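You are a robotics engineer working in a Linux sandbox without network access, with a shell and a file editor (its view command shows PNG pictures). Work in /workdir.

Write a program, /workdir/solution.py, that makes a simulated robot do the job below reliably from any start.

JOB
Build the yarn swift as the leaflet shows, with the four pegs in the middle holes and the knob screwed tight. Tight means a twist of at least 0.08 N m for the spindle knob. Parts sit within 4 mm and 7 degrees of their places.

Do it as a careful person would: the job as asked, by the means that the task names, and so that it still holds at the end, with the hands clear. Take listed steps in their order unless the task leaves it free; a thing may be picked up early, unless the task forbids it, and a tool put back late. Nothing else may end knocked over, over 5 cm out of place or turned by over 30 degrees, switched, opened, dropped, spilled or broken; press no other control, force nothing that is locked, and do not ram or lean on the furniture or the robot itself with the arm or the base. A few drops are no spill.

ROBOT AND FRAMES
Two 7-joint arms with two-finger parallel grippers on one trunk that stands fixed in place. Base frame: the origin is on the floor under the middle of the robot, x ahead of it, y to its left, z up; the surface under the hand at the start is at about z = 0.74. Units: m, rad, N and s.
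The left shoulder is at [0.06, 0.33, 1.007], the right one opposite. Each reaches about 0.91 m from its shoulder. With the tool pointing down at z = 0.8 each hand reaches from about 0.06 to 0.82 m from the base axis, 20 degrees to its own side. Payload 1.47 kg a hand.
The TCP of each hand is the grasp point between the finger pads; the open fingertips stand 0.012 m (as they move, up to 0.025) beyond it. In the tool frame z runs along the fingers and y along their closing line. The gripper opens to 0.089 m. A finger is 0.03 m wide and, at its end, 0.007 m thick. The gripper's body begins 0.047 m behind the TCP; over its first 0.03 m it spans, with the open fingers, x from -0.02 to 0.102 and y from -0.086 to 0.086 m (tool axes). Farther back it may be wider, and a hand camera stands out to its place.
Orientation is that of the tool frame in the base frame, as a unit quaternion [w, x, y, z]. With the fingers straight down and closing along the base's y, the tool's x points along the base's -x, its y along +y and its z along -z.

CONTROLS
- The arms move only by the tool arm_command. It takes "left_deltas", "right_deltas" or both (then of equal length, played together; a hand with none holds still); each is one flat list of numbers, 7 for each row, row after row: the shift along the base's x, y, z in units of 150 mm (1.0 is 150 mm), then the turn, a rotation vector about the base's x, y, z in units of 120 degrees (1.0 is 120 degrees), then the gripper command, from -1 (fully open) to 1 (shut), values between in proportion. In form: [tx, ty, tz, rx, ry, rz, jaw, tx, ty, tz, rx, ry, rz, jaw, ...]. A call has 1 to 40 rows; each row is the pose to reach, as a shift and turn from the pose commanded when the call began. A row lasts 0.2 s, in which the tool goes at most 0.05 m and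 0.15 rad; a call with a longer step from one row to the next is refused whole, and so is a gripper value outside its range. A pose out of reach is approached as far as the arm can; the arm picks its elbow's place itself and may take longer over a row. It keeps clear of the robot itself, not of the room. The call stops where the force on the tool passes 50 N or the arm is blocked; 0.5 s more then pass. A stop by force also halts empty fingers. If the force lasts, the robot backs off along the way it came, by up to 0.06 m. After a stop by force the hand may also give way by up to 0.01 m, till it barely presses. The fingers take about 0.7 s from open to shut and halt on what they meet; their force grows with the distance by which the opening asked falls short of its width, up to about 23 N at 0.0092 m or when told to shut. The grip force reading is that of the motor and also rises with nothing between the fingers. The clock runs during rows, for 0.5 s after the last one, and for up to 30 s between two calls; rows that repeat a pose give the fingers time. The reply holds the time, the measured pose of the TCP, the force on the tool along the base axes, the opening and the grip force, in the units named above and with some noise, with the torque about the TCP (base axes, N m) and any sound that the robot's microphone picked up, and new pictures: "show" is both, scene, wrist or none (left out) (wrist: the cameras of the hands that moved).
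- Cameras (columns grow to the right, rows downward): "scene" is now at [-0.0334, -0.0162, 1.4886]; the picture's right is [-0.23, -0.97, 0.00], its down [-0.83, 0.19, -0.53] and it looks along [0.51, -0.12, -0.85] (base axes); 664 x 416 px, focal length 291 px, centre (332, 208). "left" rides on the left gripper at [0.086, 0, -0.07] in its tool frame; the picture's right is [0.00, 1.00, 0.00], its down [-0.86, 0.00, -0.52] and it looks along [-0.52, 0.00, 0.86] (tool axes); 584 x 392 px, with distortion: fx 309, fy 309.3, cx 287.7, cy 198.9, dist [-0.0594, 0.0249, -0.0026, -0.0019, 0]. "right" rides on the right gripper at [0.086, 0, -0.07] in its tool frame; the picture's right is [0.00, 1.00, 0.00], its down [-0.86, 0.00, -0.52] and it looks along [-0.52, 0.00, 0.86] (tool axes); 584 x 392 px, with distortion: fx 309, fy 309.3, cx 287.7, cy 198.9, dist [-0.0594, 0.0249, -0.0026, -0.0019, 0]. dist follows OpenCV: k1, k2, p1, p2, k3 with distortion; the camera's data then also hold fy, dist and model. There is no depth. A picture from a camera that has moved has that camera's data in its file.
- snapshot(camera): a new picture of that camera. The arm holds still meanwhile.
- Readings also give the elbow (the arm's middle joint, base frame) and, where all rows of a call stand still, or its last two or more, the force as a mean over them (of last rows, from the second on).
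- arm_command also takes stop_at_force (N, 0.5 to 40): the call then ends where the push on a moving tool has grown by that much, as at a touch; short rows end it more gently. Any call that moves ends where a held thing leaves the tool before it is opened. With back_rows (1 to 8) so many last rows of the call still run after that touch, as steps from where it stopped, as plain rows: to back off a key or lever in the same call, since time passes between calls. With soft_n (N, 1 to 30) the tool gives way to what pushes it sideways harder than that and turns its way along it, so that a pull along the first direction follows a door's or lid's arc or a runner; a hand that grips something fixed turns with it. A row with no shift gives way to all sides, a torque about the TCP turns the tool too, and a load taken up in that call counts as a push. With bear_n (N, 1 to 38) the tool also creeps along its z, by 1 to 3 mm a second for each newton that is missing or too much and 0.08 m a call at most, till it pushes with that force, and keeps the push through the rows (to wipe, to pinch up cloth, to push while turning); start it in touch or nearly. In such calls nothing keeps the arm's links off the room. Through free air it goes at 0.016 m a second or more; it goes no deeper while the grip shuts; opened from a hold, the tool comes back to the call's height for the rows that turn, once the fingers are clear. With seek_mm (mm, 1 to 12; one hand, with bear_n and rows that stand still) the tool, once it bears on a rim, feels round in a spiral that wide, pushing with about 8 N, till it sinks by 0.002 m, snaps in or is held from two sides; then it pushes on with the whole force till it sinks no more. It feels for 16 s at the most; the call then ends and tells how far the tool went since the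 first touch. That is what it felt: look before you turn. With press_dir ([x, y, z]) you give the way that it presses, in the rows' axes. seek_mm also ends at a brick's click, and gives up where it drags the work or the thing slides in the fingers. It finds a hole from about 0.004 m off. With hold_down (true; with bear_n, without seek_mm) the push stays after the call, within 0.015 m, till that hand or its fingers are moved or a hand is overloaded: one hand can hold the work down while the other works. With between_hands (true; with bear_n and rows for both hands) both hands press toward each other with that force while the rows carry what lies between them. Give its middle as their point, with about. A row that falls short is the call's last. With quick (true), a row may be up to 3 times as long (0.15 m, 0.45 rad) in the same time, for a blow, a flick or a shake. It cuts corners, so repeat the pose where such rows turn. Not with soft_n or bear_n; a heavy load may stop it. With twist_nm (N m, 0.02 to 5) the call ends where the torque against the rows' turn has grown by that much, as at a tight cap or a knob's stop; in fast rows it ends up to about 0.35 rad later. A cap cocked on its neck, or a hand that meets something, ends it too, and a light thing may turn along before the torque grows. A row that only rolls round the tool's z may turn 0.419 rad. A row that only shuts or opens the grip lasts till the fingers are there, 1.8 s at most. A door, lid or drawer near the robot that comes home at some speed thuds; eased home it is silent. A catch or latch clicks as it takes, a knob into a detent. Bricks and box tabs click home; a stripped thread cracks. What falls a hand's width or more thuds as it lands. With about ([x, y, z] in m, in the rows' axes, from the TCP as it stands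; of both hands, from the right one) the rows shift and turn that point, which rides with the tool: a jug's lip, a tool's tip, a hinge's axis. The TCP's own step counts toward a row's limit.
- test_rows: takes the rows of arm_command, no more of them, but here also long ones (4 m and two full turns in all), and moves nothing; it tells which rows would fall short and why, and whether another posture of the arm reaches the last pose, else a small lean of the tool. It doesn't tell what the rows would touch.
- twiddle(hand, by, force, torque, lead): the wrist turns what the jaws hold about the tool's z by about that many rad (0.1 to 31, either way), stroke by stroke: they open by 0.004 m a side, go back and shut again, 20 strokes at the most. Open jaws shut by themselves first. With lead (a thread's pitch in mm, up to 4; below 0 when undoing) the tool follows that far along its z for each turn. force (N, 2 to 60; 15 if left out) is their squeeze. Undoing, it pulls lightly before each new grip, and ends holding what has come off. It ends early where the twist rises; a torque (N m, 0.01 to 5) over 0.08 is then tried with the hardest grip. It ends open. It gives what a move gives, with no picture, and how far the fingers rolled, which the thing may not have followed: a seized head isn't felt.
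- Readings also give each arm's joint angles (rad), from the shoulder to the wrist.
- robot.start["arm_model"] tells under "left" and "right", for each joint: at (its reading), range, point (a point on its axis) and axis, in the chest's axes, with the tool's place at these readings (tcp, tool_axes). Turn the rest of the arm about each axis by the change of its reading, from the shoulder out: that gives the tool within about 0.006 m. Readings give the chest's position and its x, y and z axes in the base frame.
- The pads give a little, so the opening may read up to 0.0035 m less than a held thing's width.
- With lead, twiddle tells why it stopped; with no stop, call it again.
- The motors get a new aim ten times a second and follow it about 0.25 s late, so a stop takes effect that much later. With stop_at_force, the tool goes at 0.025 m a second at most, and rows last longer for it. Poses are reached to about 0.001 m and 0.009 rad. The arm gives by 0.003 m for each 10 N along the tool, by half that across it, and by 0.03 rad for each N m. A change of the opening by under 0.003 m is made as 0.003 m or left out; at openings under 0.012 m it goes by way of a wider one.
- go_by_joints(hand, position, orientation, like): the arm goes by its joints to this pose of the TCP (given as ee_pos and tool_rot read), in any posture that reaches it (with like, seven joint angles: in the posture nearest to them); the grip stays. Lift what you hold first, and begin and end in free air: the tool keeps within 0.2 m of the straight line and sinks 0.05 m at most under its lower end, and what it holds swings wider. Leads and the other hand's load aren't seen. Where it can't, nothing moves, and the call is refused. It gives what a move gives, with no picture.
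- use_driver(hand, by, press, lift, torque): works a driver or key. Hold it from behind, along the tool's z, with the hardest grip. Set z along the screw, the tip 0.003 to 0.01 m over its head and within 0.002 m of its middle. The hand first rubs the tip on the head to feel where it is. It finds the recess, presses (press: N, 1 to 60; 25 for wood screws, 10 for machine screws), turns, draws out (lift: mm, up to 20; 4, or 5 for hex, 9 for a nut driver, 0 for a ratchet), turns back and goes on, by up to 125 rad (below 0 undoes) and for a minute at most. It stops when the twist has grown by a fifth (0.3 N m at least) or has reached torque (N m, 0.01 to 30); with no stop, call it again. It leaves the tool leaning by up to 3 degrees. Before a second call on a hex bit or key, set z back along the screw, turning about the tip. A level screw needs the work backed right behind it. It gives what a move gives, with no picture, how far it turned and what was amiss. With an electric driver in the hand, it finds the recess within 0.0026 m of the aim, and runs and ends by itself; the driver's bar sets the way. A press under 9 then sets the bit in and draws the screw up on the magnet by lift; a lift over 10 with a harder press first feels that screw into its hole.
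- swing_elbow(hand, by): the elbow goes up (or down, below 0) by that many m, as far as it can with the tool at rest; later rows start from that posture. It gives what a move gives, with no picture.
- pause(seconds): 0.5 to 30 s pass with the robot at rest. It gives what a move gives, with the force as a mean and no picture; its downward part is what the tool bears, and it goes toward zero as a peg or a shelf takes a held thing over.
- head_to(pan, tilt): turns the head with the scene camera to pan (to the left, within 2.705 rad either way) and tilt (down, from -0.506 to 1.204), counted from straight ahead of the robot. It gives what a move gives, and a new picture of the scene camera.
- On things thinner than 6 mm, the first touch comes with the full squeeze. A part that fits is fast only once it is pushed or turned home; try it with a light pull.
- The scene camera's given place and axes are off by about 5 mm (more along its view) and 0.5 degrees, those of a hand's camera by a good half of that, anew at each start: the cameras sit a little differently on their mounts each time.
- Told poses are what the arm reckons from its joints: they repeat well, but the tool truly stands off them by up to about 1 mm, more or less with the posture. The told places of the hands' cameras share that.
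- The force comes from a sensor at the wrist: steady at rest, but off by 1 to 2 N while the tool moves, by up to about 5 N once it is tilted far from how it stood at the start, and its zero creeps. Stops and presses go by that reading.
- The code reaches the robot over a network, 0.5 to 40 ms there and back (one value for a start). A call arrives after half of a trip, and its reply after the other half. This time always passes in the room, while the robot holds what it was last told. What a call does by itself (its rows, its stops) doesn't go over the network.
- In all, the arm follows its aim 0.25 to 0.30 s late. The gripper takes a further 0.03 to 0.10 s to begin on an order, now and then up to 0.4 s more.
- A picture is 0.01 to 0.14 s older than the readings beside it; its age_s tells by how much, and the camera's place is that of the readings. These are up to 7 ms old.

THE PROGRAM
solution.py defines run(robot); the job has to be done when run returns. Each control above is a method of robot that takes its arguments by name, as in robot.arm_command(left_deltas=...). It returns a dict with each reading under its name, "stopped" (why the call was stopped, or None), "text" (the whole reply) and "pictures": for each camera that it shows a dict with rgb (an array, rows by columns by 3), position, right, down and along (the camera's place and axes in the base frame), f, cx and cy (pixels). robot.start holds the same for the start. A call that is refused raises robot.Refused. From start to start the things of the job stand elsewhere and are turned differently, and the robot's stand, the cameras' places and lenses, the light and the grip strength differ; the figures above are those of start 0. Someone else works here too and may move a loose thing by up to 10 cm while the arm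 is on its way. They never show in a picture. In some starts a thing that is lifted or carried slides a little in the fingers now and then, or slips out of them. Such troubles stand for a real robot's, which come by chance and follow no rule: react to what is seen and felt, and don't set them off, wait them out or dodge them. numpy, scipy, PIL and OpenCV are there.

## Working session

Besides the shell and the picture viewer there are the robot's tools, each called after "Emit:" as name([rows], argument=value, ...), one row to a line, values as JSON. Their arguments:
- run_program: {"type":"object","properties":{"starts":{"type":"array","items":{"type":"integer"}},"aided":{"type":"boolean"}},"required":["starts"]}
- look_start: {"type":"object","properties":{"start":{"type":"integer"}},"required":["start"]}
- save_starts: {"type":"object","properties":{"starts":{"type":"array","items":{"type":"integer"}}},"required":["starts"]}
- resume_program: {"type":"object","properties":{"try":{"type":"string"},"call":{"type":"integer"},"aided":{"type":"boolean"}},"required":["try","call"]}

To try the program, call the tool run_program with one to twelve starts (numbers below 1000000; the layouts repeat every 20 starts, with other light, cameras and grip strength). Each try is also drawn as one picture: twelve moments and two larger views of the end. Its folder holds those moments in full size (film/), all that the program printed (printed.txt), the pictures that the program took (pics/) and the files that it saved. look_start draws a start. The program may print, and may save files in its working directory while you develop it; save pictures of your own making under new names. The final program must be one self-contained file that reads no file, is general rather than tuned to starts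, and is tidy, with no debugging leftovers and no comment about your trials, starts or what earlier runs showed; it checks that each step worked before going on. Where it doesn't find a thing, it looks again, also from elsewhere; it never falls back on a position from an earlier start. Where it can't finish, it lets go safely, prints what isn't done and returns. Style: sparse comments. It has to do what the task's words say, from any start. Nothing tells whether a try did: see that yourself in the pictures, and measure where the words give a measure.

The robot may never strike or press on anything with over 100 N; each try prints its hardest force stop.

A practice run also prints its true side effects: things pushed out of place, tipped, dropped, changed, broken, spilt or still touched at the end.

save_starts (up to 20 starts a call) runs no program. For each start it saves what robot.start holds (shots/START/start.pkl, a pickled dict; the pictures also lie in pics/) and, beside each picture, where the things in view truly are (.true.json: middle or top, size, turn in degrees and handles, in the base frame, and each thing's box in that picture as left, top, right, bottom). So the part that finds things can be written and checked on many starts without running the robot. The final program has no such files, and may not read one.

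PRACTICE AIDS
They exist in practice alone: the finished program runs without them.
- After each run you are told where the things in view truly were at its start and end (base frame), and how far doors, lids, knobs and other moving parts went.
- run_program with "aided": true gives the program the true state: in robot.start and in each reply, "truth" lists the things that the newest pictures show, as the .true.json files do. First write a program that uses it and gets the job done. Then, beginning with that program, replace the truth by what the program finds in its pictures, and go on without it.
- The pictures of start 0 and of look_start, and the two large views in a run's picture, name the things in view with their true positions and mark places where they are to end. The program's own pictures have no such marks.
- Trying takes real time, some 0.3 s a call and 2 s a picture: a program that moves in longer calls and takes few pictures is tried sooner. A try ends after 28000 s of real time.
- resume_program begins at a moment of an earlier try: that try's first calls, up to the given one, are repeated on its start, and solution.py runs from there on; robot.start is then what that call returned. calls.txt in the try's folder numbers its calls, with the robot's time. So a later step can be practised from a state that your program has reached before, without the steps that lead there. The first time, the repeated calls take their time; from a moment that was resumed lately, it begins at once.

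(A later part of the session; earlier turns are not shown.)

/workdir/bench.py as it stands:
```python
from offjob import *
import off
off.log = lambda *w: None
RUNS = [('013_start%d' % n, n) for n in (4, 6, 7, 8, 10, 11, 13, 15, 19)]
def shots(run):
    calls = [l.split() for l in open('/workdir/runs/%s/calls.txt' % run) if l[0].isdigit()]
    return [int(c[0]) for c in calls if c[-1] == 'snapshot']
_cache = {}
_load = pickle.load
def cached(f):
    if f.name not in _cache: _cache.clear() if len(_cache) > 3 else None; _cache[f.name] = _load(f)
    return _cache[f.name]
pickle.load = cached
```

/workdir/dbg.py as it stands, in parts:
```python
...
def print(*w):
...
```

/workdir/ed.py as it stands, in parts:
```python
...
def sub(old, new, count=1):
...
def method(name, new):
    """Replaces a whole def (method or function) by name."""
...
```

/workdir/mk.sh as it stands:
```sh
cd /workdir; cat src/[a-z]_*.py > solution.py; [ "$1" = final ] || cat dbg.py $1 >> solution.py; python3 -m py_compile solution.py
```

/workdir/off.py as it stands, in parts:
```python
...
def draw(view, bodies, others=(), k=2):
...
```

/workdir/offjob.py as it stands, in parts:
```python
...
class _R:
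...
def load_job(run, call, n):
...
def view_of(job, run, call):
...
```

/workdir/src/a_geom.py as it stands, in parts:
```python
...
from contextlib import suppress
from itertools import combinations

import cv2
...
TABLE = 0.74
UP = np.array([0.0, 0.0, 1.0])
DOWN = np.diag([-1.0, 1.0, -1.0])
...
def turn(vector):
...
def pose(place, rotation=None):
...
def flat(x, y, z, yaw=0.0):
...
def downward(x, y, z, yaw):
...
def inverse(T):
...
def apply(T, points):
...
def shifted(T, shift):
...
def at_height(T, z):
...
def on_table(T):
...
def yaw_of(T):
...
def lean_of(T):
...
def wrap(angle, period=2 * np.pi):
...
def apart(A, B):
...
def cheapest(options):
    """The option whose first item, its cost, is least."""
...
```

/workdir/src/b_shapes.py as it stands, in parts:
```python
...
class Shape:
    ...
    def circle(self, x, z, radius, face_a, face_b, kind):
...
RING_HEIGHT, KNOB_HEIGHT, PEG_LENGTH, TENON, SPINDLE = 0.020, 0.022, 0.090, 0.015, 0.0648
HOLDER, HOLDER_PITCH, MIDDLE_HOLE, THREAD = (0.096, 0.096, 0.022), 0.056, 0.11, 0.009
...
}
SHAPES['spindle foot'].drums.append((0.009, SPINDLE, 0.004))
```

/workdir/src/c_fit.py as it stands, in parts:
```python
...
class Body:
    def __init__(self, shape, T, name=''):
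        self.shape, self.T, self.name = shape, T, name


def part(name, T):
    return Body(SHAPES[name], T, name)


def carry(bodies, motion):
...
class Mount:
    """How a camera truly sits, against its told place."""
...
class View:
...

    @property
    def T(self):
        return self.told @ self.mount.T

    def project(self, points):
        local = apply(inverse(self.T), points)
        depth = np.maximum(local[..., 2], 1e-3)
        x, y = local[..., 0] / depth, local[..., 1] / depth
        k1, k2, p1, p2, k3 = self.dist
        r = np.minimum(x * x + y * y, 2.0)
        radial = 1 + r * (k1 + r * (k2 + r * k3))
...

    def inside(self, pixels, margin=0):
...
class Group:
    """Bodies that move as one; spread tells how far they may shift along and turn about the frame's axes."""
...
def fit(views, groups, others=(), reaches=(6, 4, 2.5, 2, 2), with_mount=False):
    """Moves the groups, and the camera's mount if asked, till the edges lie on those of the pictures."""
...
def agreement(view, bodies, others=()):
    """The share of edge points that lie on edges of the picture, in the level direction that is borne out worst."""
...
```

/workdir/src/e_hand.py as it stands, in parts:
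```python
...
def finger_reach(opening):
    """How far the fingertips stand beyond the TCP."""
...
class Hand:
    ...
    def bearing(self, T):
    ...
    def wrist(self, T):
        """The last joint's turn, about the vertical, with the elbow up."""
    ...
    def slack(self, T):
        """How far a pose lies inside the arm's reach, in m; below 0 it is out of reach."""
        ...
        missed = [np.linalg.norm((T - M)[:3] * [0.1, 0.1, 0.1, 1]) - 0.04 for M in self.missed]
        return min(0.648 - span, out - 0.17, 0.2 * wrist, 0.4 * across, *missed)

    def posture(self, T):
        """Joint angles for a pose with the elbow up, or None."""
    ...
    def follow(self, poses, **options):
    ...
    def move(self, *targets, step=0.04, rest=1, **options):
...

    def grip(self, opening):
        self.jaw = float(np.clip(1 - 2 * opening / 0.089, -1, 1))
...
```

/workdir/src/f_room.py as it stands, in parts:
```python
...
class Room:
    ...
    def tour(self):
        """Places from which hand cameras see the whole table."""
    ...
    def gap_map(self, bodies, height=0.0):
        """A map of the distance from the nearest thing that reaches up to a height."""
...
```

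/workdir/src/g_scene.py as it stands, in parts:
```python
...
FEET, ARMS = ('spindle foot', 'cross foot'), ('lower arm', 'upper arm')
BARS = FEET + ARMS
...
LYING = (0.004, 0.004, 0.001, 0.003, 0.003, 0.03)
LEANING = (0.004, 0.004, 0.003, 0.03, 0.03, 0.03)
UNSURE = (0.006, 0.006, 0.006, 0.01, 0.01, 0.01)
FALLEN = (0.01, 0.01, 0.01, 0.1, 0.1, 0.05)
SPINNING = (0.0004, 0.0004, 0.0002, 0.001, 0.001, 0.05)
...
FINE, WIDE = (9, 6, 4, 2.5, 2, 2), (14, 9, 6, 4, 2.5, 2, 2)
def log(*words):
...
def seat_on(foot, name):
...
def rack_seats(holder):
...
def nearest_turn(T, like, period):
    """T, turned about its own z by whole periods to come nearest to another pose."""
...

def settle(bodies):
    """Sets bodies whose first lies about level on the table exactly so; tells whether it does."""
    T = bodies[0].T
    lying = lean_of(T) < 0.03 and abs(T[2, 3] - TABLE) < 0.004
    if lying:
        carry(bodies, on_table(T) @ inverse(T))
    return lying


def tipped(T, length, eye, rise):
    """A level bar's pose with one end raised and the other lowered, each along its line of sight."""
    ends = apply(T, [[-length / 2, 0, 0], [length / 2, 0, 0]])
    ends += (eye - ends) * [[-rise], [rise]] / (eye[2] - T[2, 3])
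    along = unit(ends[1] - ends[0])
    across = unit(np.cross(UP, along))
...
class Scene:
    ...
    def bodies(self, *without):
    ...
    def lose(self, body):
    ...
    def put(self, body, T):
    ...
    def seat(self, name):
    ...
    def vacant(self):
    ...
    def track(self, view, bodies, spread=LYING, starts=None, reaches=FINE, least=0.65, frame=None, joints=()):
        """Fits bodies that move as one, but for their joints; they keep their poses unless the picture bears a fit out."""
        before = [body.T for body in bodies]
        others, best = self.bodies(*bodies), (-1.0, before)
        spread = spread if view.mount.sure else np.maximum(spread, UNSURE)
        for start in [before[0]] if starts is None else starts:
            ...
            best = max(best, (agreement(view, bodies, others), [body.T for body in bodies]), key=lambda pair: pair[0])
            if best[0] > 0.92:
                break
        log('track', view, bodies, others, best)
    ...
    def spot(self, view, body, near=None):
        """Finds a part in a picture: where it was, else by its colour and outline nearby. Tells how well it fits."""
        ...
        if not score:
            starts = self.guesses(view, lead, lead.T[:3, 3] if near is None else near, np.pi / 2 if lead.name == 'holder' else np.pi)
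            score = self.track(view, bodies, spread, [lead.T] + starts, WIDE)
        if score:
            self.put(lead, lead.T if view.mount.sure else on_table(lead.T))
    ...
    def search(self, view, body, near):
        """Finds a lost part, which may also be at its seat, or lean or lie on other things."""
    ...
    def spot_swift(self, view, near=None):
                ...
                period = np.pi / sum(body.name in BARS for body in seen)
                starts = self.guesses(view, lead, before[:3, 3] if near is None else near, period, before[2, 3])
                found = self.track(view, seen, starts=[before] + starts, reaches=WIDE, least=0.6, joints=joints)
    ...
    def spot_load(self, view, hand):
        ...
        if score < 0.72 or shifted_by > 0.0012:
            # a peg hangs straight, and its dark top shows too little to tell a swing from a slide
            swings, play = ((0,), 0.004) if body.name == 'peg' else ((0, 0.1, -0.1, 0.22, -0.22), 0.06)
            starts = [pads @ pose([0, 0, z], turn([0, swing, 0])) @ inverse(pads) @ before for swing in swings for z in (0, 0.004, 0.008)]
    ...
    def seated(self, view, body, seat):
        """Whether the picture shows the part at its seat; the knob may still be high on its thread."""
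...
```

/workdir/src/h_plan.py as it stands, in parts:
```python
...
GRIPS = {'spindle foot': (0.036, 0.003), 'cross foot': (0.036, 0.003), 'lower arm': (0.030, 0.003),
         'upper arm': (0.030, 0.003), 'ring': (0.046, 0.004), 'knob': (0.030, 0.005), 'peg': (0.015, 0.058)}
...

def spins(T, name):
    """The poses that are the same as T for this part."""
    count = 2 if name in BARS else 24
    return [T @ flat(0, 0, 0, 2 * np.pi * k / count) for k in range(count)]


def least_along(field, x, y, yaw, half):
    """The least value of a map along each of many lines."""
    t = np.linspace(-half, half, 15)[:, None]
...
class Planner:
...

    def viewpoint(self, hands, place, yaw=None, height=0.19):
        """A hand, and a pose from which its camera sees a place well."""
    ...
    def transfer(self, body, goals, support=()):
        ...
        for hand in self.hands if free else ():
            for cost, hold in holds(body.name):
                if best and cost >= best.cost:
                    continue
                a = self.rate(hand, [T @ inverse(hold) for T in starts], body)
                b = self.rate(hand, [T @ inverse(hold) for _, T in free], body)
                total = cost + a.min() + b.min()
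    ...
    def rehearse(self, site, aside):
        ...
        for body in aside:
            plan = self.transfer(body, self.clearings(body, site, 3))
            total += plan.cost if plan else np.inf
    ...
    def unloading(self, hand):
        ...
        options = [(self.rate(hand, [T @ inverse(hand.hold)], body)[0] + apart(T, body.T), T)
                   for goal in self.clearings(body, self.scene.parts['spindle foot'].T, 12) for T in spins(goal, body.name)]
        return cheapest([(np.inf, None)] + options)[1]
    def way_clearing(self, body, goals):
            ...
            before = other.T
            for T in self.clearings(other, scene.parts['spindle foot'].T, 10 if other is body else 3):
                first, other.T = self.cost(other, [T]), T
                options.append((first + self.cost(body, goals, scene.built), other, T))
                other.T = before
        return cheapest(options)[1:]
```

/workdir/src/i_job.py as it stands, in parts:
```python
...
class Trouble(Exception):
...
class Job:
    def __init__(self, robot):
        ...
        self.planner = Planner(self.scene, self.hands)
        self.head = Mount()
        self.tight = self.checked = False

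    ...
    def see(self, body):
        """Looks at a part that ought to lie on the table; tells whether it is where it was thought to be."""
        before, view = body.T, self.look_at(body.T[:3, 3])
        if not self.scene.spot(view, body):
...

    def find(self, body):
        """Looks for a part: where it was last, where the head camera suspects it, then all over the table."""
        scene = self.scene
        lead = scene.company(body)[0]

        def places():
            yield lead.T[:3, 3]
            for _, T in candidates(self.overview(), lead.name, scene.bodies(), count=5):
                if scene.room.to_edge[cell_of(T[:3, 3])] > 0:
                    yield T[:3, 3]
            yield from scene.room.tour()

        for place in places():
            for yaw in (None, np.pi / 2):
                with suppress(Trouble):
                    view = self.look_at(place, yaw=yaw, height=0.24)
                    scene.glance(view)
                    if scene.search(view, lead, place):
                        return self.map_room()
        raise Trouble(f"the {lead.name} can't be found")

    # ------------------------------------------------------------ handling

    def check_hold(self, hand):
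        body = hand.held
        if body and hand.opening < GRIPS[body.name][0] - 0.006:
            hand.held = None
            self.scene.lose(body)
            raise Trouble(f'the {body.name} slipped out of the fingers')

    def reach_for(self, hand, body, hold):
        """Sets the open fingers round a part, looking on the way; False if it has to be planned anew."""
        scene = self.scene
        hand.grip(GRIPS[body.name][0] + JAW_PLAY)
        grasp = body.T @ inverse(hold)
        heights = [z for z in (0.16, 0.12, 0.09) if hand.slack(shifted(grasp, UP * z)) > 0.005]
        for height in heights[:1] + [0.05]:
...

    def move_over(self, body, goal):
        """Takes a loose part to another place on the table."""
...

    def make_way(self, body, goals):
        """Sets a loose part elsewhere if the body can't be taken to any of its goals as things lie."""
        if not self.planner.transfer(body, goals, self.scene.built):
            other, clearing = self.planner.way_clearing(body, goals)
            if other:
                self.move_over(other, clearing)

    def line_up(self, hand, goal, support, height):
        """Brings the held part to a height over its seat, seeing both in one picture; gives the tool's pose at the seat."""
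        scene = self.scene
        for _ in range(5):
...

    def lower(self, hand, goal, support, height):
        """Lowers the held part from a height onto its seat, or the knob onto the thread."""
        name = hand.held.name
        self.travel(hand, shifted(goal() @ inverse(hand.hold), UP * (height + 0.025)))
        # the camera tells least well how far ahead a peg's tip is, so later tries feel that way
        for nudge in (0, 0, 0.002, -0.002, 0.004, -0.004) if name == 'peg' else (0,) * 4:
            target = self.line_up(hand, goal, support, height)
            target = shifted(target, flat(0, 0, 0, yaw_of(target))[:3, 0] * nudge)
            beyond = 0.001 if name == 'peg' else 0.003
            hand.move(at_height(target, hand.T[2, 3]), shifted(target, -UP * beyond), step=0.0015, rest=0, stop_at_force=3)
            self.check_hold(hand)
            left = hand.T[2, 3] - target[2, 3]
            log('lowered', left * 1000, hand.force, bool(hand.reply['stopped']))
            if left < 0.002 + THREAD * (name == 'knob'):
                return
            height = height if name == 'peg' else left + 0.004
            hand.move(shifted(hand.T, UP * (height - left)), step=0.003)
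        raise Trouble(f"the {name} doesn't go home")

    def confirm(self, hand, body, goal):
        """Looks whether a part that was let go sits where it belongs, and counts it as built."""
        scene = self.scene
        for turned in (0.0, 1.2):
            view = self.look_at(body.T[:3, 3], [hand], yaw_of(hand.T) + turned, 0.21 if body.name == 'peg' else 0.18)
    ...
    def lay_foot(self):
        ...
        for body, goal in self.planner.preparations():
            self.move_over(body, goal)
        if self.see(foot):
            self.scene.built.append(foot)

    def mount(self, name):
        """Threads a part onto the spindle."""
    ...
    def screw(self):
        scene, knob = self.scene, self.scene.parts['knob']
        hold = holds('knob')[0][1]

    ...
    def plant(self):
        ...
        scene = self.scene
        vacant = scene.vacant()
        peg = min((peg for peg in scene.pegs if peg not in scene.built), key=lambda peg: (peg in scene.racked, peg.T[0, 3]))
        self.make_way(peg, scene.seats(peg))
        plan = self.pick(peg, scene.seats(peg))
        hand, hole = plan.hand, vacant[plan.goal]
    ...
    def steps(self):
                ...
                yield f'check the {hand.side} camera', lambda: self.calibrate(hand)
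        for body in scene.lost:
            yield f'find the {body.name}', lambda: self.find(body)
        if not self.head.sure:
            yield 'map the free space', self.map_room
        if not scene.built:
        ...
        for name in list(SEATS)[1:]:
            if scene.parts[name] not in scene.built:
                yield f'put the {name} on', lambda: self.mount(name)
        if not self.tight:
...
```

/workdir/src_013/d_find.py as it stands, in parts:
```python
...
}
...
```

View /workdir/runs/015_start19/film.png

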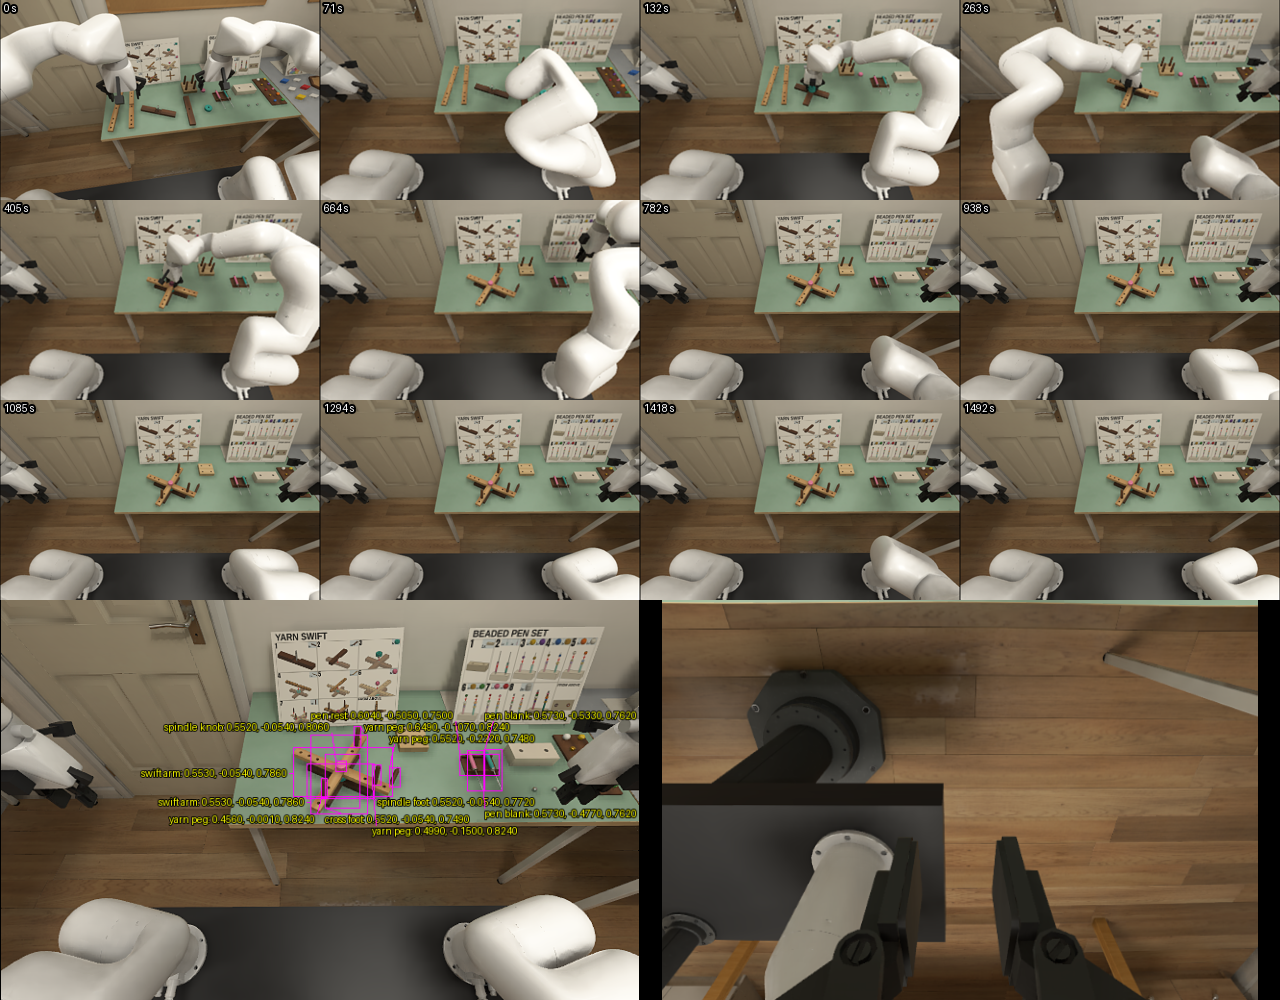

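```bash
cd /workdir; python3 - <<'EOF'
import re,glob,collections
d=collections.defaultdict(list)
for f in sorted(glob.glob('runs/01[2-9]_start*/log.txt')):
    for l in open(f):
        m=re.search(r's hold ([a-z ]+) \d',l)
        if m: name=m[1]
        m=re.search(r'lowered (\S+)',l)
        if m: d[name].append(round(float(m[1]),1))
for k,v in d.items(): print(k,len(v),sorted(v))
EOF
cat > t15.py <<'EOF'
from bench import *
run='015_start19'; ims=[]
for c in (114,124,157,161,165):
    job=load_job(run,c,19); hand=[h for h in job.hands if h.held][0]; v=view_of(job,run,c)
    p=v.project(apply(job.scene.built[0].T,[0,0,0.06])).astype(int)
    ims.append(cv2.resize(v.rgb[p[1]-40:p[1]+40,p[0]-35:p[0]+35,::-1],None,fx=4,fy=4,interpolation=cv2.INTER_CUBIC))
job=load_job(run,55,19) if 0 else None
row=[]
for c in shots(run)[6:14]:
    job=load_job(run,c,19); v=view_of(job,run,c); T=job.scene.parts['spindle foot'].T
    if np.linalg.norm(v.T[:3,3]-apply(T,[0,0,0.05]))<0.17 and len(row)<5:
        p=v.project(apply(T,[0,0,0.05])).astype(int)
        if v.inside(p,41): row.append(cv2.resize(v.rgb[p[1]-40:p[1]+40,p[0]-35:p[0]+35,::-1],None,fx=4,fy=4,interpolation=cv2.INTER_CUBIC))
row+=[0*ims[0]]*(5-len(row))
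cv2.imwrite('v/a.png',np.vstack([np.hstack(ims),np.hstack(row)]))
EOF
python3 t15.py
```

```text
cross foot 22 [-0.3, -0.0, 0.2, 0.2, 0.3, 0.3, 0.3, 0.3, 0.3, 0.4, 0.4, 0.4, 0.4, 0.5, 0.5, 0.5, 0.6, 20.6, 44.1, 44.2, 45.0, 54.6]
ring 17 [-0.4, -0.3, -0.3, -0.2, -0.2, -0.2, -0.2, -0.1, -0.1, -0.0, 0.0, 0.1, 0.1, 0.1, 0.4, 0.4, 44.5]
lower arm 26 [-0.2, -0.0, 0.1, 0.1, 0.3, 0.4, 0.4, 0.4, 0.5, 0.6, 0.6, 0.6, 1.0, 1.0, 1.2, 2.0, 3.8, 14.9, 15.1, 15.2, 15.3, 15.8, 16.1, 18.3, 26.5, 30.0]
upper arm 33 [-0.2, -0.1, -0.1, -0.0, 0.1, 0.1, 0.1, 0.2, 0.4, 0.4, 0.6, 0.6, 0.6, 0.7, 1.2, 5.7, 5.7, 6.4, 6.5, 6.8, 7.0, 7.1, 7.1, 7.2, 7.4, 7.4, 7.5, 7.6, 7.6, 7.7, 7.8, 7.9, 17.9]
knob 15 [7.4, 7.7, 7.8, 7.9, 7.9, 8.0, 8.0, 8.0, 8.1, 8.2, 8.2, 8.7, 8.7, 8.8, 9.0]
peg 71 [-1.9, -1.7, -1.7, -1.6, -1.6, -1.4, -1.3, -1.3, -1.3, -1.3, -1.3, -1.3, -1.3, -1.2, -1.2, -1.1, -1.1, -1.1, -1.0, -1.0, -1.0, -1.0, -0.9, -0.9, -0.8, -0.8, -0.8, -0.7, -0.7, -0.7, -0.7, -0.6, -0.6, -0.6, -0.6, -0.6, -0.6, -0.5, -0.4, -0.4, -0.4, -0.3, -0.2, -0.1, 2.1, 2.2, 2.3, 2.4, 3.0, 3.1, 3.2, 5.4, 5.5, 5.6, 5.7, 5.7, 5.9, 5.9, 6.0, 6.0, 6.1, 6.1, 6.1, 6.1, 6.4, 6.5, 6.6, 6.8, 7.6, 7.7, 8.0]
```

View /workdir/v/a.png

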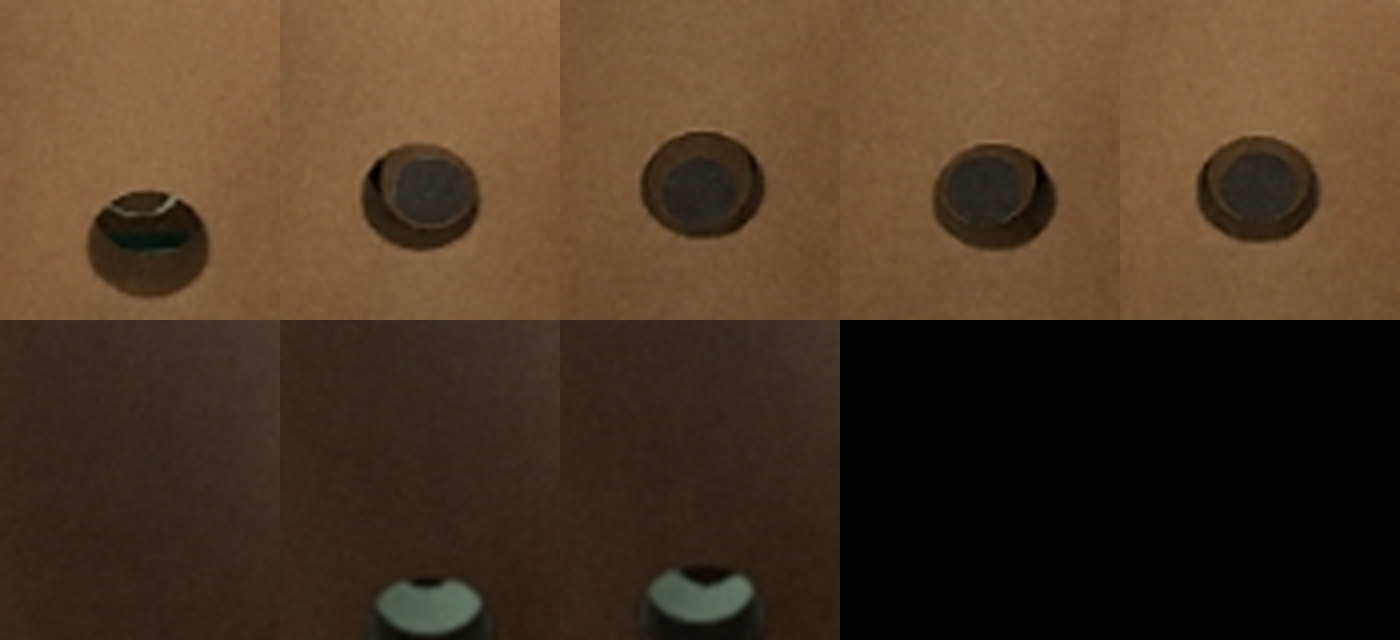

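```bash
cd /workdir; cat > x2.py <<'EOF'

_RESUME = ('015_start19', 153)
class _Done(BaseException): pass
def _resumed(job):
    sc = job.scene; hand = [h for h in job.hands if h.held][0]
    spin = nearest_turn(sc.seat('upper arm'), hand.held.T, np.pi)
    spin = inverse(sc.seat('upper arm')) @ spin
    goal = lambda: sc.seat('upper arm') @ spin
    for k in range(12):
        target = job.line_up(hand, goal, sc.built[0], 0.012)
        off = shifted(target, 0.0011 * np.array([np.cos(k * 1.1), np.sin(k * 1.1), 0]))
        hand.move(at_height(off, hand.T[2, 3]), shifted(off, -UP * 0.003), step=0.0015, rest=0, stop_at_force=3)
        a = hand.T[2, 3] - target[2, 3]; c0 = sc.built[0].T
        if a > 0.002:
            t = np.arange(1, 37) / 36
            way = np.c_[0.0014 * np.sin(np.pi * t)[:, None] * np.c_[np.cos(8 * np.pi * t), np.sin(8 * np.pi * t)], -0.0005 - 0.0015 * t]
            if k % 2: st = hand.follow([shifted(at_height(off, hand.T[2, 3]), w) for w in way], stop_at_force=8)
            else: st = hand.follow([shifted(at_height(off, hand.T[2, 3]), w * [1, 1, 0]) for w in way], bear_n=3)
            b = hand.T[2, 3] - target[2, 3]; f = hand.force
            hand.move(shifted(at_height(hand.T, target[2, 3]), -UP * 0.003), step=0.0015, rest=0, stop_at_force=3)
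            _bi.print(k, 'stuck %.1f' % (a * 1000), 'after %.1f' % (b * 1000), st, f, 'end %.1f' % ((hand.T[2, 3] - target[2, 3]) * 1000))
        else: _bi.print(k, 'in')
        hand.move(at_height(hand.T, target[2, 3] + 0.012), step=0.002)
    job.build = lambda: None
EOF
sh mk.sh x2.py
```

```text
(no output)
```

Emit:
resume_program(try="015_start19", call=153)

```text
start 19: the program ran to its end; ended at 393 s after 66 calls; force stops 0; side effects: sw arm1 is still touched; picture: runs/016_start19/film.png
truly, at the start (base frame, m): 
truly, at the end (base frame, m): spindle foot middle [0.537, -0.065, 0.772], turned 68.0 degrees; cross foot middle [0.537, -0.065, 0.749], turned -22.0 degrees; swift arm middle [0.537, -0.065, 0.786], turned 69.0 degrees; swift arm middle [0.537, -0.065, 0.798], turned -21.0 degrees; yarn peg middle [0.686, -0.277, 0.792], turned -90.0 degrees; yarn peg middle [0.686, -0.333, 0.792], turned -90.0 degrees; yarn peg middle [0.742, -0.277, 0.792], turned -90.0 degrees; yarn peg middle [0.742, -0.333, 0.792], turned -90.0 degrees; spindle knob middle [0.67, -0.396, 0.751], turned 89.0 degrees; peg holder middle [0.714, -0.305, 0.751], turned -90.0 degrees; leaflet middle [0.887, -0.052, 0.873], turned -87.0 degrees; pen blank middle [0.573, -0.477, 0.762], turned -90.0 degrees; pen blank middle [0.573, -0.533, 0.762], turned -90.0 degrees; pen rest middle [0.604, -0.505, 0.75], turned -90.0 degrees
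0 stuck 7.6 after 0.5 False [ 0.8 -0.5  1.1] end 0.5
1 in
2 stuck 6.9 after 0.4 False [ 0.4 -0.5  1. ] end 0.4
3 stuck 8.0 after 5.7 False [ 0.3 -0.3 -0.3] end 0.3
4 stuck 7.2 after 0.0 False [-0.4  0.   3.1] end 0.0
5 stuck 6.3 after 5.3 False [ 0.3  0.2 -0.7] end -0.2
6 stuck 7.1 after -0.2 False [ 0.5 -0.3  1.1] end -0.2
7 stuck 5.9 after 4.6 False [ 0.1  0.  -0.7] end -0.1
8 in
9 in
10 in
11 stuck 7.0 after 5.0 False [ 0.   0.2 -0.5] end 0.1
```

```bash
cd /workdir; cat > t16.py <<'EOF'
from offjob import *
job=Job(__import__('offjob')._R(0)); h=job.hands[1]
for k in ('at','range','point','axis','tcp'): print(k, h.model[k].round(3).tolist())
def pts(h,j):
    T=h.chest; out=[]
    for a,ax,p in zip(j-h.model['at'],h.model['axis'],h.model['point']):
        out.append(apply(T,p)); T=T@pose(p,turn(ax*a))@pose(-p)
    return np.array(out)
for x,y in ((0.35,-0.1),(0.55,-0.2),(0.68,-0.3)):
  for tau in (0.55,0.8,1.0):
    row=[]
    for w in np.arange(-3,3.1,0.5):
        T0=downward(x,y,0.77,0); yaw=h.bearing(T0)+np.pi+w
        T=downward(x,y,0.752,yaw)@pose([0,0,0],turn([0,tau,0]))@pose([0,0,-0.025])
        j=h.posture(T)
        row.append('%3d%s'%((pts(h,j)[5,2]-TABLE)*1000,'+' if h.slack(T)>0 else '-') if j is not None else '  .'+('+' if h.slack(T)>0 else '-'))
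        if w==0 and j is not None: j0=j
    print(x,y,tau,' '.join(row),j0.round(1))
EOF
python3 t16.py
```

```text
at [-1.117, -0.553, 0.485, 2.126, 0.249, 1.516, 2.432]
range [[-3.054, 3.054], [-2.025, 2.059], [-3.054, 3.054], [-0.052, 3.159], [-3.054, 3.054], [-1.658, 3.107], [-3.054, 3.054]]
point [[0.06, -0.33, 0.0], [0.06, -0.33, 0.0], [-0.008, -0.192, 0.249], [0.032, -0.216, 0.274], [0.307, -0.427, 0.33], [0.307, -0.427, 0.33], [0.365, -0.476, 0.233]]
axis [[0.0, 0.0, 1.0], [0.899, 0.439, 0.0], [-0.23, 0.472, 0.851], [0.621, 0.745, -0.245], [0.758, -0.65, -0.054], [0.651, 0.759, 0.001], [0.002, 0.0, -1.0]]
tcp [0.365, -0.476, 0.084]
0.35 -0.1 0.55   .- 281- 278+ 274+ 271+ 272+ 204+ 272+ 271+ 274+ 278+ 281-   .- [ 0.7  0.2  0.   3.   0.  -0.6 -0. ]
0.35 -0.1 0.8   .- 254- 251+ 249+ 250+ 252+ 146+ 252+ 250+ 249+ 251+ 254-   .- [ 0.7  0.5  0.   3.   0.  -1.2  0. ]
0.35 -0.1 1.0   .- 220- 218- 218+ 220+   .+   .- 222+ 220+ 218+ 218- 220-   .- [ 0.7  0.5  0.   3.   0.  -1.2  0. ]
0.55 -0.2 0.55   .- 280- 275+ 269+ 263+ 261+ 204+ 261+ 263+ 269+ 275+ 280-   .- [ 0.3  0.4  0.   2.6  0.  -0.3 -0. ]
0.55 -0.2 0.8   .- 251- 246+ 243+ 243+ 248+ 146+ 248+ 243+ 243+ 246+ 251-   .- [ 0.3  0.5  0.   2.6  0.  -0.8  0. ]
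0.55 -0.2 1.0   .-   .- 212- 211+ 214+ 219+  95+ 219+ 214+ 212+ 212-   .-   .- [ 0.3  0.7  0.   2.6  0.  -1.2 -0. ]
0.68 -0.3 0.55   .-   .- 270+ 263+ 254+ 245+ 204+ 245+ 254+ 263+ 270+   .-   .- [ 0.   0.6  0.   2.1  0.  -0.1 -0. ]
0.68 -0.3 0.8   .-   .-   .- 235+ 234+ 239+ 146+ 239+ 234+ 235+   .-   .-   .- [ 0.   0.7  0.   2.3  0.  -0.6 -0. ]
0.68 -0.3 1.0   .-   .-   .- 202+ 207+ 215+  95+ 215+ 207+ 202+   .-   .-   .- [ 0.   0.8  0.   2.3  0.  -0.9 -0. ]
```

```bash
cd /workdir; python3 - <<'EOF'
import sys; sys.path.insert(0,'/workdir')
from ed import *
# circling
method('lower','''
    def lower(self, hand, goal, support, height):
        """Lowers the held part from a height onto its seat, or the knob onto the thread."""
        name = hand.held.name
        self.travel(hand, shifted(goal() @ inverse(hand.hold), UP * (height + 0.025)))
        # the camera tells least well how far ahead a peg's tip is, so later tries feel that way
        for nudge in (0, 0, 0.003, -0.003) if name == 'peg' else (0, 0, 0):
            target = self.line_up(hand, goal, support, height)
            target = shifted(target, flat(0, 0, 0, yaw_of(target))[:3, 0] * nudge)
            for k in range(2 if name == 'peg' else 3):
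                if k:
                    hand.circle(at_height(target, hand.T[2, 3]))
                hand.move(at_height(target, hand.T[2, 3]), shifted(target, -UP * (0.001 if name == 'peg' else 0.003)),
                          step=0.0015, rest=0, stop_at_force=3)
                self.check_hold(hand)
                left = hand.T[2, 3] - target[2, 3]
                log('lowered', left * 1000, hand.force, bool(hand.reply['stopped']))
                if left < 0.002 + THREAD * (name == 'knob'):
                    return
            height = height if name == 'peg' else left + 0.004
            hand.move(shifted(hand.T, UP * (height - left)), step=0.003)
        raise Trouble(f"the {name} doesn't go home")
''')
sub('''    def grip(self, opening):''','''    def circle(self, centre):
        """Spirals out and in with a light push, so that a load that rests on a rim finds its way in."""
        self.follow([shifted(centre, turn(UP * 8 * np.pi * t)[:, 0] * 0.0014 * np.sin(np.pi * t) - UP * (0.0005 + 0.0015 * t))
                     for t in np.arange(1, 37) / 36], stop_at_force=8)

    def grip(self, opening):''')
sub('''        return min(0.648 - span, out - 0.17, 0.2 * wrist, 0.4 * across, *missed)''','''        outward = T[:2, 2] @ flange[:2] / out
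        return min(0.648 - span, out - 0.17, 0.2 * wrist, 0.4 * across, 0.2 * (0.5 - outward), *missed)''')
# attitudes
sub('''SHAPES['spindle foot'].drums.append((0.009, SPINDLE, 0.004))
''','''SHAPES['spindle foot'].drums.append((0.009, SPINDLE, 0.004))
# length of a round part, and how it lies on its side: the height of its axis at the bottom end, and its slope
ROUND = {'ring': (RING_HEIGHT, 0.023, 0.0), 'knob': (KNOB_HEIGHT, 0.015, 0.0), 'peg': (PEG_LENGTH, 0.0081, 0.016)}


def on_side(name, spot):
    """The pose of a round part that lies along the x axis of a spot."""
    length, height, slope = ROUND[name]
    return spot @ pose([-length / 2, 0, height], turn([0, np.pi / 2 + slope, 0]))


def upturned(name, spot):
    return spot @ pose([0, 0, ROUND[name][0]], DOWN)
''')
sub('''def part(name, T):''','''    @property
    def middle(self):
        return apply(self.T, UP * (ROUND[self.name][0] / 2 if self.name in ROUND else 0.01))

    @property
    def upright(self):
        return self.T[2, 2] > 0.85 or self.name not in ROUND


def part(name, T):''')
sub('''        self.shape, self.T, self.name = shape, T, name


    @property''','''        self.shape, self.T, self.name = shape, T, name

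    @property''')
method('settle','''
def settle(bodies):
    """Sets bodies whose first about rests on the bare table exactly so; tells whether it does."""
    lead = bodies[0]
    T = on_table(lead.T)
    if lead.T[2, 2] < -0.85:
        T = upturned(lead.name, T)
    elif not lead.upright:
        T = on_side(lead.name, flat(*lead.middle[:2], TABLE, np.arctan2(lead.T[1, 2], lead.T[0, 2])))
    resting = np.linalg.norm(T[:3, 2] - lead.T[:3, 2]) < (0.06 if lead.name in ROUND else 0.03) and abs(T[2, 3] - lead.T[2, 3]) < 0.004
    if resting:
        carry(bodies, T @ inverse(lead.T))
    return resting
''')
sub("LEANING = (0.004, 0.004, 0.003, 0.03, 0.03, 0.03)","LEANING = (0.004, 0.004, 0.0015, 0.015, 0.015, 0.03)")
sub("FALLEN = (0.01, 0.01, 0.01, 0.1, 0.1, 0.05)","FALLEN = (0.01, 0.01, 0.01, 0.15, 0.15, 0.15)")
sub("            if best[0] > 0.92:\n","            if best[0] > 0.92 and bodies[0].name not in ROUND:\n")
method('guesses','''
    def guesses(self, view, body, near, z=TABLE, period=np.pi):
        """Spots where the picture shows the part's colour and outline, and no other known part is."""
        others = self.bodies(*self.company(body))
        found = candidates(view, body.name, others if body.name == 'peg' else (), near, 0.2, z)
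        spots = [nearest_turn(T, body.T, np.pi / 2 if body.name == 'holder' else period) for _, T in found
                 if not any(np.linalg.norm(T[:3, 3] - other.T[:3, 3]) < 0.015 for other in others)]
        return [T @ pose([along, 0, 0]) for along in ((0, 0.012, -0.012) if body.name in BARS else (0,)) for T in spots]
''')
sub('''            starts = self.guesses(view, lead, lead.T[:3, 3] if near is None else near, np.pi / 2 if lead.name == 'holder' else np.pi)
            score = self.track(view, bodies, spread, [lead.T] + starts, WIDE)
''','''            spots = self.guesses(view, lead, lead.middle if near is None else near)
            score = self.track(view, bodies, spread, [lead.T] + [T for spot in spots for T in attitudes(lead.name, spot)], WIDE)
''')
sub("starts = self.guesses(view, lead, before[:3, 3] if near is None else near, period, before[2, 3])","starts = self.guesses(view, lead, before[:3, 3] if near is None else near, before[2, 3], period)")
sub('''def tipped(''','''def attitudes(name, spot):
    """The ways a part may lie at a spot."""
    if name not in ROUND:
        return [spot]
    turns = {'peg': (0, np.pi), 'ring': np.arange(8) * np.pi / 8, 'knob': np.arange(16) * np.pi / 8}[name]
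    return [spot] * (name != 'peg') + [on_side(name, spot @ flat(0, 0, 0, a)) for a in turns]


def tipped(''')
sub('''"""A level bar's pose with one end raised''','''"""A long, level spot with one end raised''')
method('search','''
    def search(self, views, body, near):
        """Finds a lost part in the last of the pictures; it may also be at a seat, or lean or lie on other things."""
        view, last = views[-1], body.T
        if body in self.built + self.racked or body.name == 'holder' or not view.mount.sure:
            return self.spot(view, body, near)
        racks = [T for T in rack_seats(self.parts['holder'].T) if body.name == 'peg' and all(apart(T, peg.T) > 0.01 for peg in self.racked)]
        for seats, company in ((self.seats(body), self.built), (racks, self.racked)):
            for seat in seats:
                body.T = seat
                if all(self.seated(one, body, seat) for one in views):
                    self.put(body, body.T)
                    company.append(body)
                    return True
        body.T, spots = last, self.guesses(view, body, near)
        score = self.track(view, [body], (*LYING[:5], 0.15), [T for spot in spots for T in attitudes(body.name, spot)], WIDE, 0.65)
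        if score < 0.85:
            starts = [last] + self.seats(body)
            for height in (0.01, 0.025, 0.05):
                starts += [T for spot in self.guesses(view, body, near, TABLE + height)
                           for rise in ((0, 1, -1) if body.name in (*BARS, 'peg') else (0,))
                           for T in attitudes(body.name, tipped(spot, LOOKS[body.name][1], view.T[:3, 3], rise * height))]
            score = self.track(view, [body], FALLEN, starts, WIDE, max(score + 0.05, 0.7)) or score
        if score and len(views) > 1:
            fit(views, [Group([body], FALLEN)], self.bodies(body), FINE)
            score = min(agreement(one, [body], self.bodies(body)) for one in views) > 0.5
            log('joint', body.name, np.array([agreement(one, [body], self.bodies(body)) for one in views]), body.middle * 1000, body.T[:3, 2])
        if score:
            settle([body])
            self.put(body, body.T)
        return score
''')
sub("        others, best = self.bodies(*bodies), (-1.0, before)\n","        others, best = self.bodies(*bodies), (0.0, before)\n")
method('find','''
    def find(self, body):
        """Looks for a part: where it was last, where the head camera suspects it, then all over the table."""
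        scene = self.scene
        lead = scene.company(body)[0]
        self.sought.append(lead)

        def places():
            yield lead.middle
            for _, T in candidates(self.overview(), lead.name, scene.bodies(), count=5):
                if scene.room.to_edge[cell_of(T[:3, 3])] > 0:
                    yield T[:3, 3]
            yield from scene.room.tour()

        for place in places():
            for yaw in (None, np.pi / 2):
                with suppress(Trouble):
                    if self.examine(lead, place, yaw):
                        return self.map_room()
        raise Trouble(f"the {lead.name} can't be found")

    def examine(self, body, place, yaw):
        """Looks for a lost part at a place, and if it shows there, once more from nearer and from another side."""
        scene = self.scene
        views = [self.look_at(place, yaw=yaw, height=0.24)]
        scene.glance(views[0], swift=True)
        if not scene.search(views, body, place) or len(scene.company(body)) > 1:
            return body not in scene.lost
        hand = next(hand for hand in self.hands if hand.view is views[0])
        place = body.middle
        try:
            views.append(self.look_at(place, [hand], yaw_of(hand.T) - np.copysign(1.4, hand.wrist(hand.T)), 0.19 if body.name in BARS else 0.15))
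        finally:
            scene.lose(body)
        return scene.search(views, body, place)
''')
sub('''        self.head = Mount()
''','''        self.head, self.sought = Mount(), []
''')
method('glance','''
    def glance(self, view, *without, swift=False):
        """Brings the loose parts that a picture shows up to date, and the swift if asked."""
        for body in [body for body in self.parts.values() if body not in self.built] + self.built[:swift]:
            if body not in [*self.lost, *without] and view.inside(view.project(body.T[:3, 3]), 30):
                self.spot(view, body)
''')
method('viewpoint','''
    def viewpoint(self, hands, place, yaw, height):
        """A hand, and a pose from which its camera sees a place well."""
        options = []
        for hand, turned, lean, ahead, higher in product(hands, np.arange(16) * np.pi / 8 + (yaw or 0), (0.0, 0.3),
                                                         (0.0, 0.04, -0.04, -0.1), (0.0, 0.035)):
            T = downward(*place[:2], TABLE + height + higher, turned) @ pose([0, 0, 0], turn([0, lean, 0])) @ pose([ahead, 0, 0])
            wish = abs(hand.wrist(T)) * 0.02 if yaw is None else abs(wrap(turned - yaw)) * 0.2
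            options.append((wish + lean + abs(ahead) + 3 * higher - 10 * min(hand.slack(T), 0.02) + 0.1 * apart(T, hand.T), hand, T))
        for _, hand, T in sorted(options, key=lambda option: option[0]):
            if hand.slack(T) > 0 and self.gap(hand, [T], 0.089) > 0.025:
                return hand, T
        return None
''')
sub("from itertools import combinations\n","from itertools import combinations, product\n")
method('holds','''
def holds(body):
    """Ways to hold a part: (cost, the part's pose in the tool frame). A tilted hand can stand a lying part up."""
    name = body.name
    width, height = GRIPS[name]

    def tool(x, z, yaw, tilt=0.0):
        return downward(x, 0, z, yaw) @ pose([0, 0, 0], turn([0, tilt, 0])) @ pose([0, 0, -finger_reach(width)])

    if name in BARS:
        return [(cost + 0.5 * (side < 0), inverse(tool(side * x * np.cos(yaw), height, yaw)))
                for x, cost in ((0.039, 0.0), (0.062, 0.8), (0.09, 1.5)) for side in (1, -1) for yaw in (0, np.pi)]
    if body.upright:
        return [(lean * 2, inverse(tool(0, height, 0, -lean))) for lean in ((0.0, 0.25, 0.5) if name == 'peg' else (0.0,))]
    ways = [(0.0, 0.0, 0.0), (0.0, 0.0, 1.0)]
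    if name == 'peg':
        ways = [(0.0, 0.005, 0.0), (0.3, 0.033, 0.0), (0.5, -0.018, 0.0), (0.0, 0.017, 1.0), (0.3, 0.017, 0.85)]
    return [(cost, inverse(tool(x, 0.003 + 0.015 * np.sin(tilt), yaw, tilt)) @ on_side(name, np.eye(4)))
            for cost, x, tilt in ways for yaw in (0, np.pi)]
''')
method('spins','''
def spins(T, name):
    """The poses that are the same as T for this part; of one on its side only that with its x pointing down."""
    if name in ROUND and lean_of(T) > 0.55:
        return [T @ flat(0, 0, 0, np.arctan2(-T[2, 1], -T[2, 0]))]
    count = 2 if name in BARS else 24
    return [T @ flat(0, 0, 0, 2 * np.pi * k / count) for k in range(count)]
''')
sub('''            for cost, hold in holds(body.name):
                if best and cost >= best.cost:
                    continue
                a = self.rate(hand, [T @ inverse(hold) for T in starts], body)
                b =''','''            for cost, hold in holds(body):
                a = self.rate(hand, [T @ inverse(hold) for T in starts], body)
                if cost + a.min() >= (best.cost if best else np.inf):
                    continue
                b =''')
sub("hold = holds('knob')[0][1]","hold = holds(knob)[0][1]")
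method('clearings','''
    def clearings(self, body, site, count, lying=False):
        """Poses on the open table for a part, near to it and out of the way of a swift at the site."""
        scene = self.scene
        x, y, yaw = (a.ravel() for a in np.meshgrid(np.arange(0.2, 0.7, 0.02), np.arange(-0.4, 0.5, 0.02), np.arange(0, np.pi, np.pi / 12)))
        swift = [] if body.name == 'spindle foot' else [part(name, seat_on(site, name)) for name in ARMS]
        field = np.minimum(scene.room.gap_map(scene.bodies(body) + swift), scene.room.to_edge + 0.02)
        if body.name == 'peg':
            field = np.minimum(field, np.hypot(GRID_X - site[0, 3], GRID_Y - site[1, 3]) - 0.16)
        _, length, width, _ = LOOKS[body.name]
        half = (length - width) / 2 * (body.name in BARS)
        gap = least_along(field, x, y, yaw, half) - (length / 2 - half)
        cost = 30 * np.maximum(0.045 - gap, 0) + np.hypot(x - body.T[0, 3], y - body.T[1, 3]) + np.hypot(x - site[0, 3], y - site[1, 3])
        cost[(gap < 0.01) | (least_along(scene.room.to_edge, x, y, yaw, length / 2) < 0.01 + 0.03 * lying)] = np.inf
        spots = []
        while len(spots) < count and np.isfinite(cost[k := cost.argmin()]):
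            spots.append(flat(x[k], y[k], TABLE, yaw[k]))
            cost[np.hypot(x - x[k], y - y[k]) < 0.04] = np.inf
        if lying:
            return [on_side(body.name, spot @ flat(0, 0, 0, a)) for spot in spots for a in np.arange(8) * np.pi / 4]
        return spots
''')
sub('''            for T in self.clearings(other, scene.parts['spindle foot'].T, 10 if other is body else 3):
                first, other.T = self.cost(other, [T]), T
                options.append((first + self.cost(body, goals, scene.built), other, T))
                other.T = before
''','''            for T in self.clearings(other, scene.parts['spindle foot'].T, 8 if other is body else 3, not other.upright):
                first, other.T = self.cost(other, [T]), T
                if first < cheapest(options)[0]:
                    options.append((first + self.cost(body, goals, scene.built), other, T))
                other.T = before
''')
sub('''                   for goal in self.clearings(body, self.scene.parts['spindle foot'].T, 12) for T in spins(goal, body.name)]''',
'''                   for lying in {False, body.name in ROUND} for goal in self.clearings(body, self.scene.parts['spindle foot'].T, 8, lying)
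                   for T in spins(goal, body.name)]''')
method('move_over','''
    def move_over(self, body, goals):
        """Takes a loose part to one of some places on the table."""
        plan = self.pick(body, goals)
        self.set_down(plan.hand, plan.place)
        self.see(body)
''')
method('make_way','''
    def make_way(self, body, goals):
        """Sets a loose part elsewhere if the body can't be taken to a goal as things lie; tells whether it now can."""
        if self.planner.transfer(body, goals, self.scene.built):
            return True
        other, clearing = self.planner.way_clearing(body, goals)
        if other:
            self.move_over(other, [clearing])
        return bool(other)
''')
sub("            self.move_over(body, goal)\n","            self.move_over(body, [goal])\n")
sub("before, view = body.T, self.look_at(body.T[:3, 3])","before, view = body.T, self.look_at(body.middle)")
sub('''    def mount(self, name):''','''    def stand_up(self, body):
        goals = self.planner.clearings(body, self.scene.parts['spindle foot'].T, 8)
        self.make_way(body, goals)
        self.move_over(body, goals)

    def mount(self, name):''')
sub('''        vacant = scene.vacant()
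        peg = min((peg for peg in scene.pegs if peg not in scene.built), key=lambda peg: (peg in scene.racked, peg.T[0, 3]))
        self.make_way(peg, scene.seats(peg))
''','''        vacant = scene.vacant()
        pegs = sorted((peg for peg in scene.pegs if peg not in scene.built + scene.lost), key=lambda peg: (peg in scene.racked, peg.T[0, 3]))
        peg = next((peg for peg in pegs if self.make_way(peg, scene.seats(peg))), pegs[0])
''')
sub('''        for body in scene.lost:
            yield f'find the {body.name}', lambda: self.find(body)
''','''        for body in scene.lost:
            if body.name != 'peg' or body not in self.sought or not scene.racked:
                yield f'find the {body.name}', lambda: self.find(body)
''')
sub('''            if scene.parts[name] not in scene.built:
''','''            if not scene.parts[name].upright:
                yield f'stand the {name} up', lambda: self.stand_up(scene.parts[name])
            if scene.parts[name] not in scene.built:
''')
sub('''            swings, play = ((0,), 0.004) if body.name == 'peg' else''','''            hanging = body.name == 'peg' and hand.hold[2, 2] < -0.87
            swings, play = ((0,), 0.004) if hanging else''')
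sub("# a peg hangs straight, and its dark top","# a peg held from above hangs straight, and its dark top")
EOF
cat > t17.py <<'EOF'
from bench import *
import offjob, time
off.log = offjob._log
run='015_start19'; cs=[c for c in shots(run) if c>373][:4]; ims=[]
for c in cs[:2]:
    job=load_job(run,c,19); sc=job.scene; body=sc.lost[0]; v=view_of(job,run,c); t=time.time()
    print(sc.search([v],body,np.array([0.55,-0.2,0.74])), body.middle, body.T[:3,2], time.time()-t)
    p=v.project(body.middle).astype(int); im=draw(v,[body],sc.bodies(body),3); ims.append(im[max(0,p[1]*3-250):p[1]*3+250,p[0]*3-300:p[0]*3+300])
cv2.imwrite('v/a.png',np.hstack([cv2.resize(i,(600,500)) for i in ims]))
t=time.time(); p=job.planner.transfer(body,sc.seats(body),sc.built); print(p and (p.cost,p.hand.side,p.grasp,p.goal,p.place@inverse(p.hold)),time.time()-t)
t=time.time(); print(job.planner.way_clearing(body,sc.seats(body)),time.time()-t)
EOF
python3 t17.py
```

```text
Traceback (most recent call last):
  File "<stdin>", line 109, in <module>
  File "/workdir/ed.py", line 14, in method
    assert len(hits) == 1, (name, len(hits))
           ^^^^^^^^^^^^^^
AssertionError: ('search', 2)
Traceback (most recent call last):
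  File "/workdir/t17.py", line 7, in <module>
    print(sc.search([v],body,np.array([0.55,-0.2,0.74])), body.middle, body.T[:3,2], time.time()-t)
          ~~~~~~~~~^^^^^^^^^^^^^^^^^^^^^^^^^^^^^^^^^^^^^
  File "/workdir/src/g_scene.py", line 178, in search
    if body in self.built or body.name == 'holder' or not view.mount.sure:
                                                          ^^^^^^^^^^
AttributeError: 'list' object has no attribute 'mount'. Did you mean: 'count'?
```

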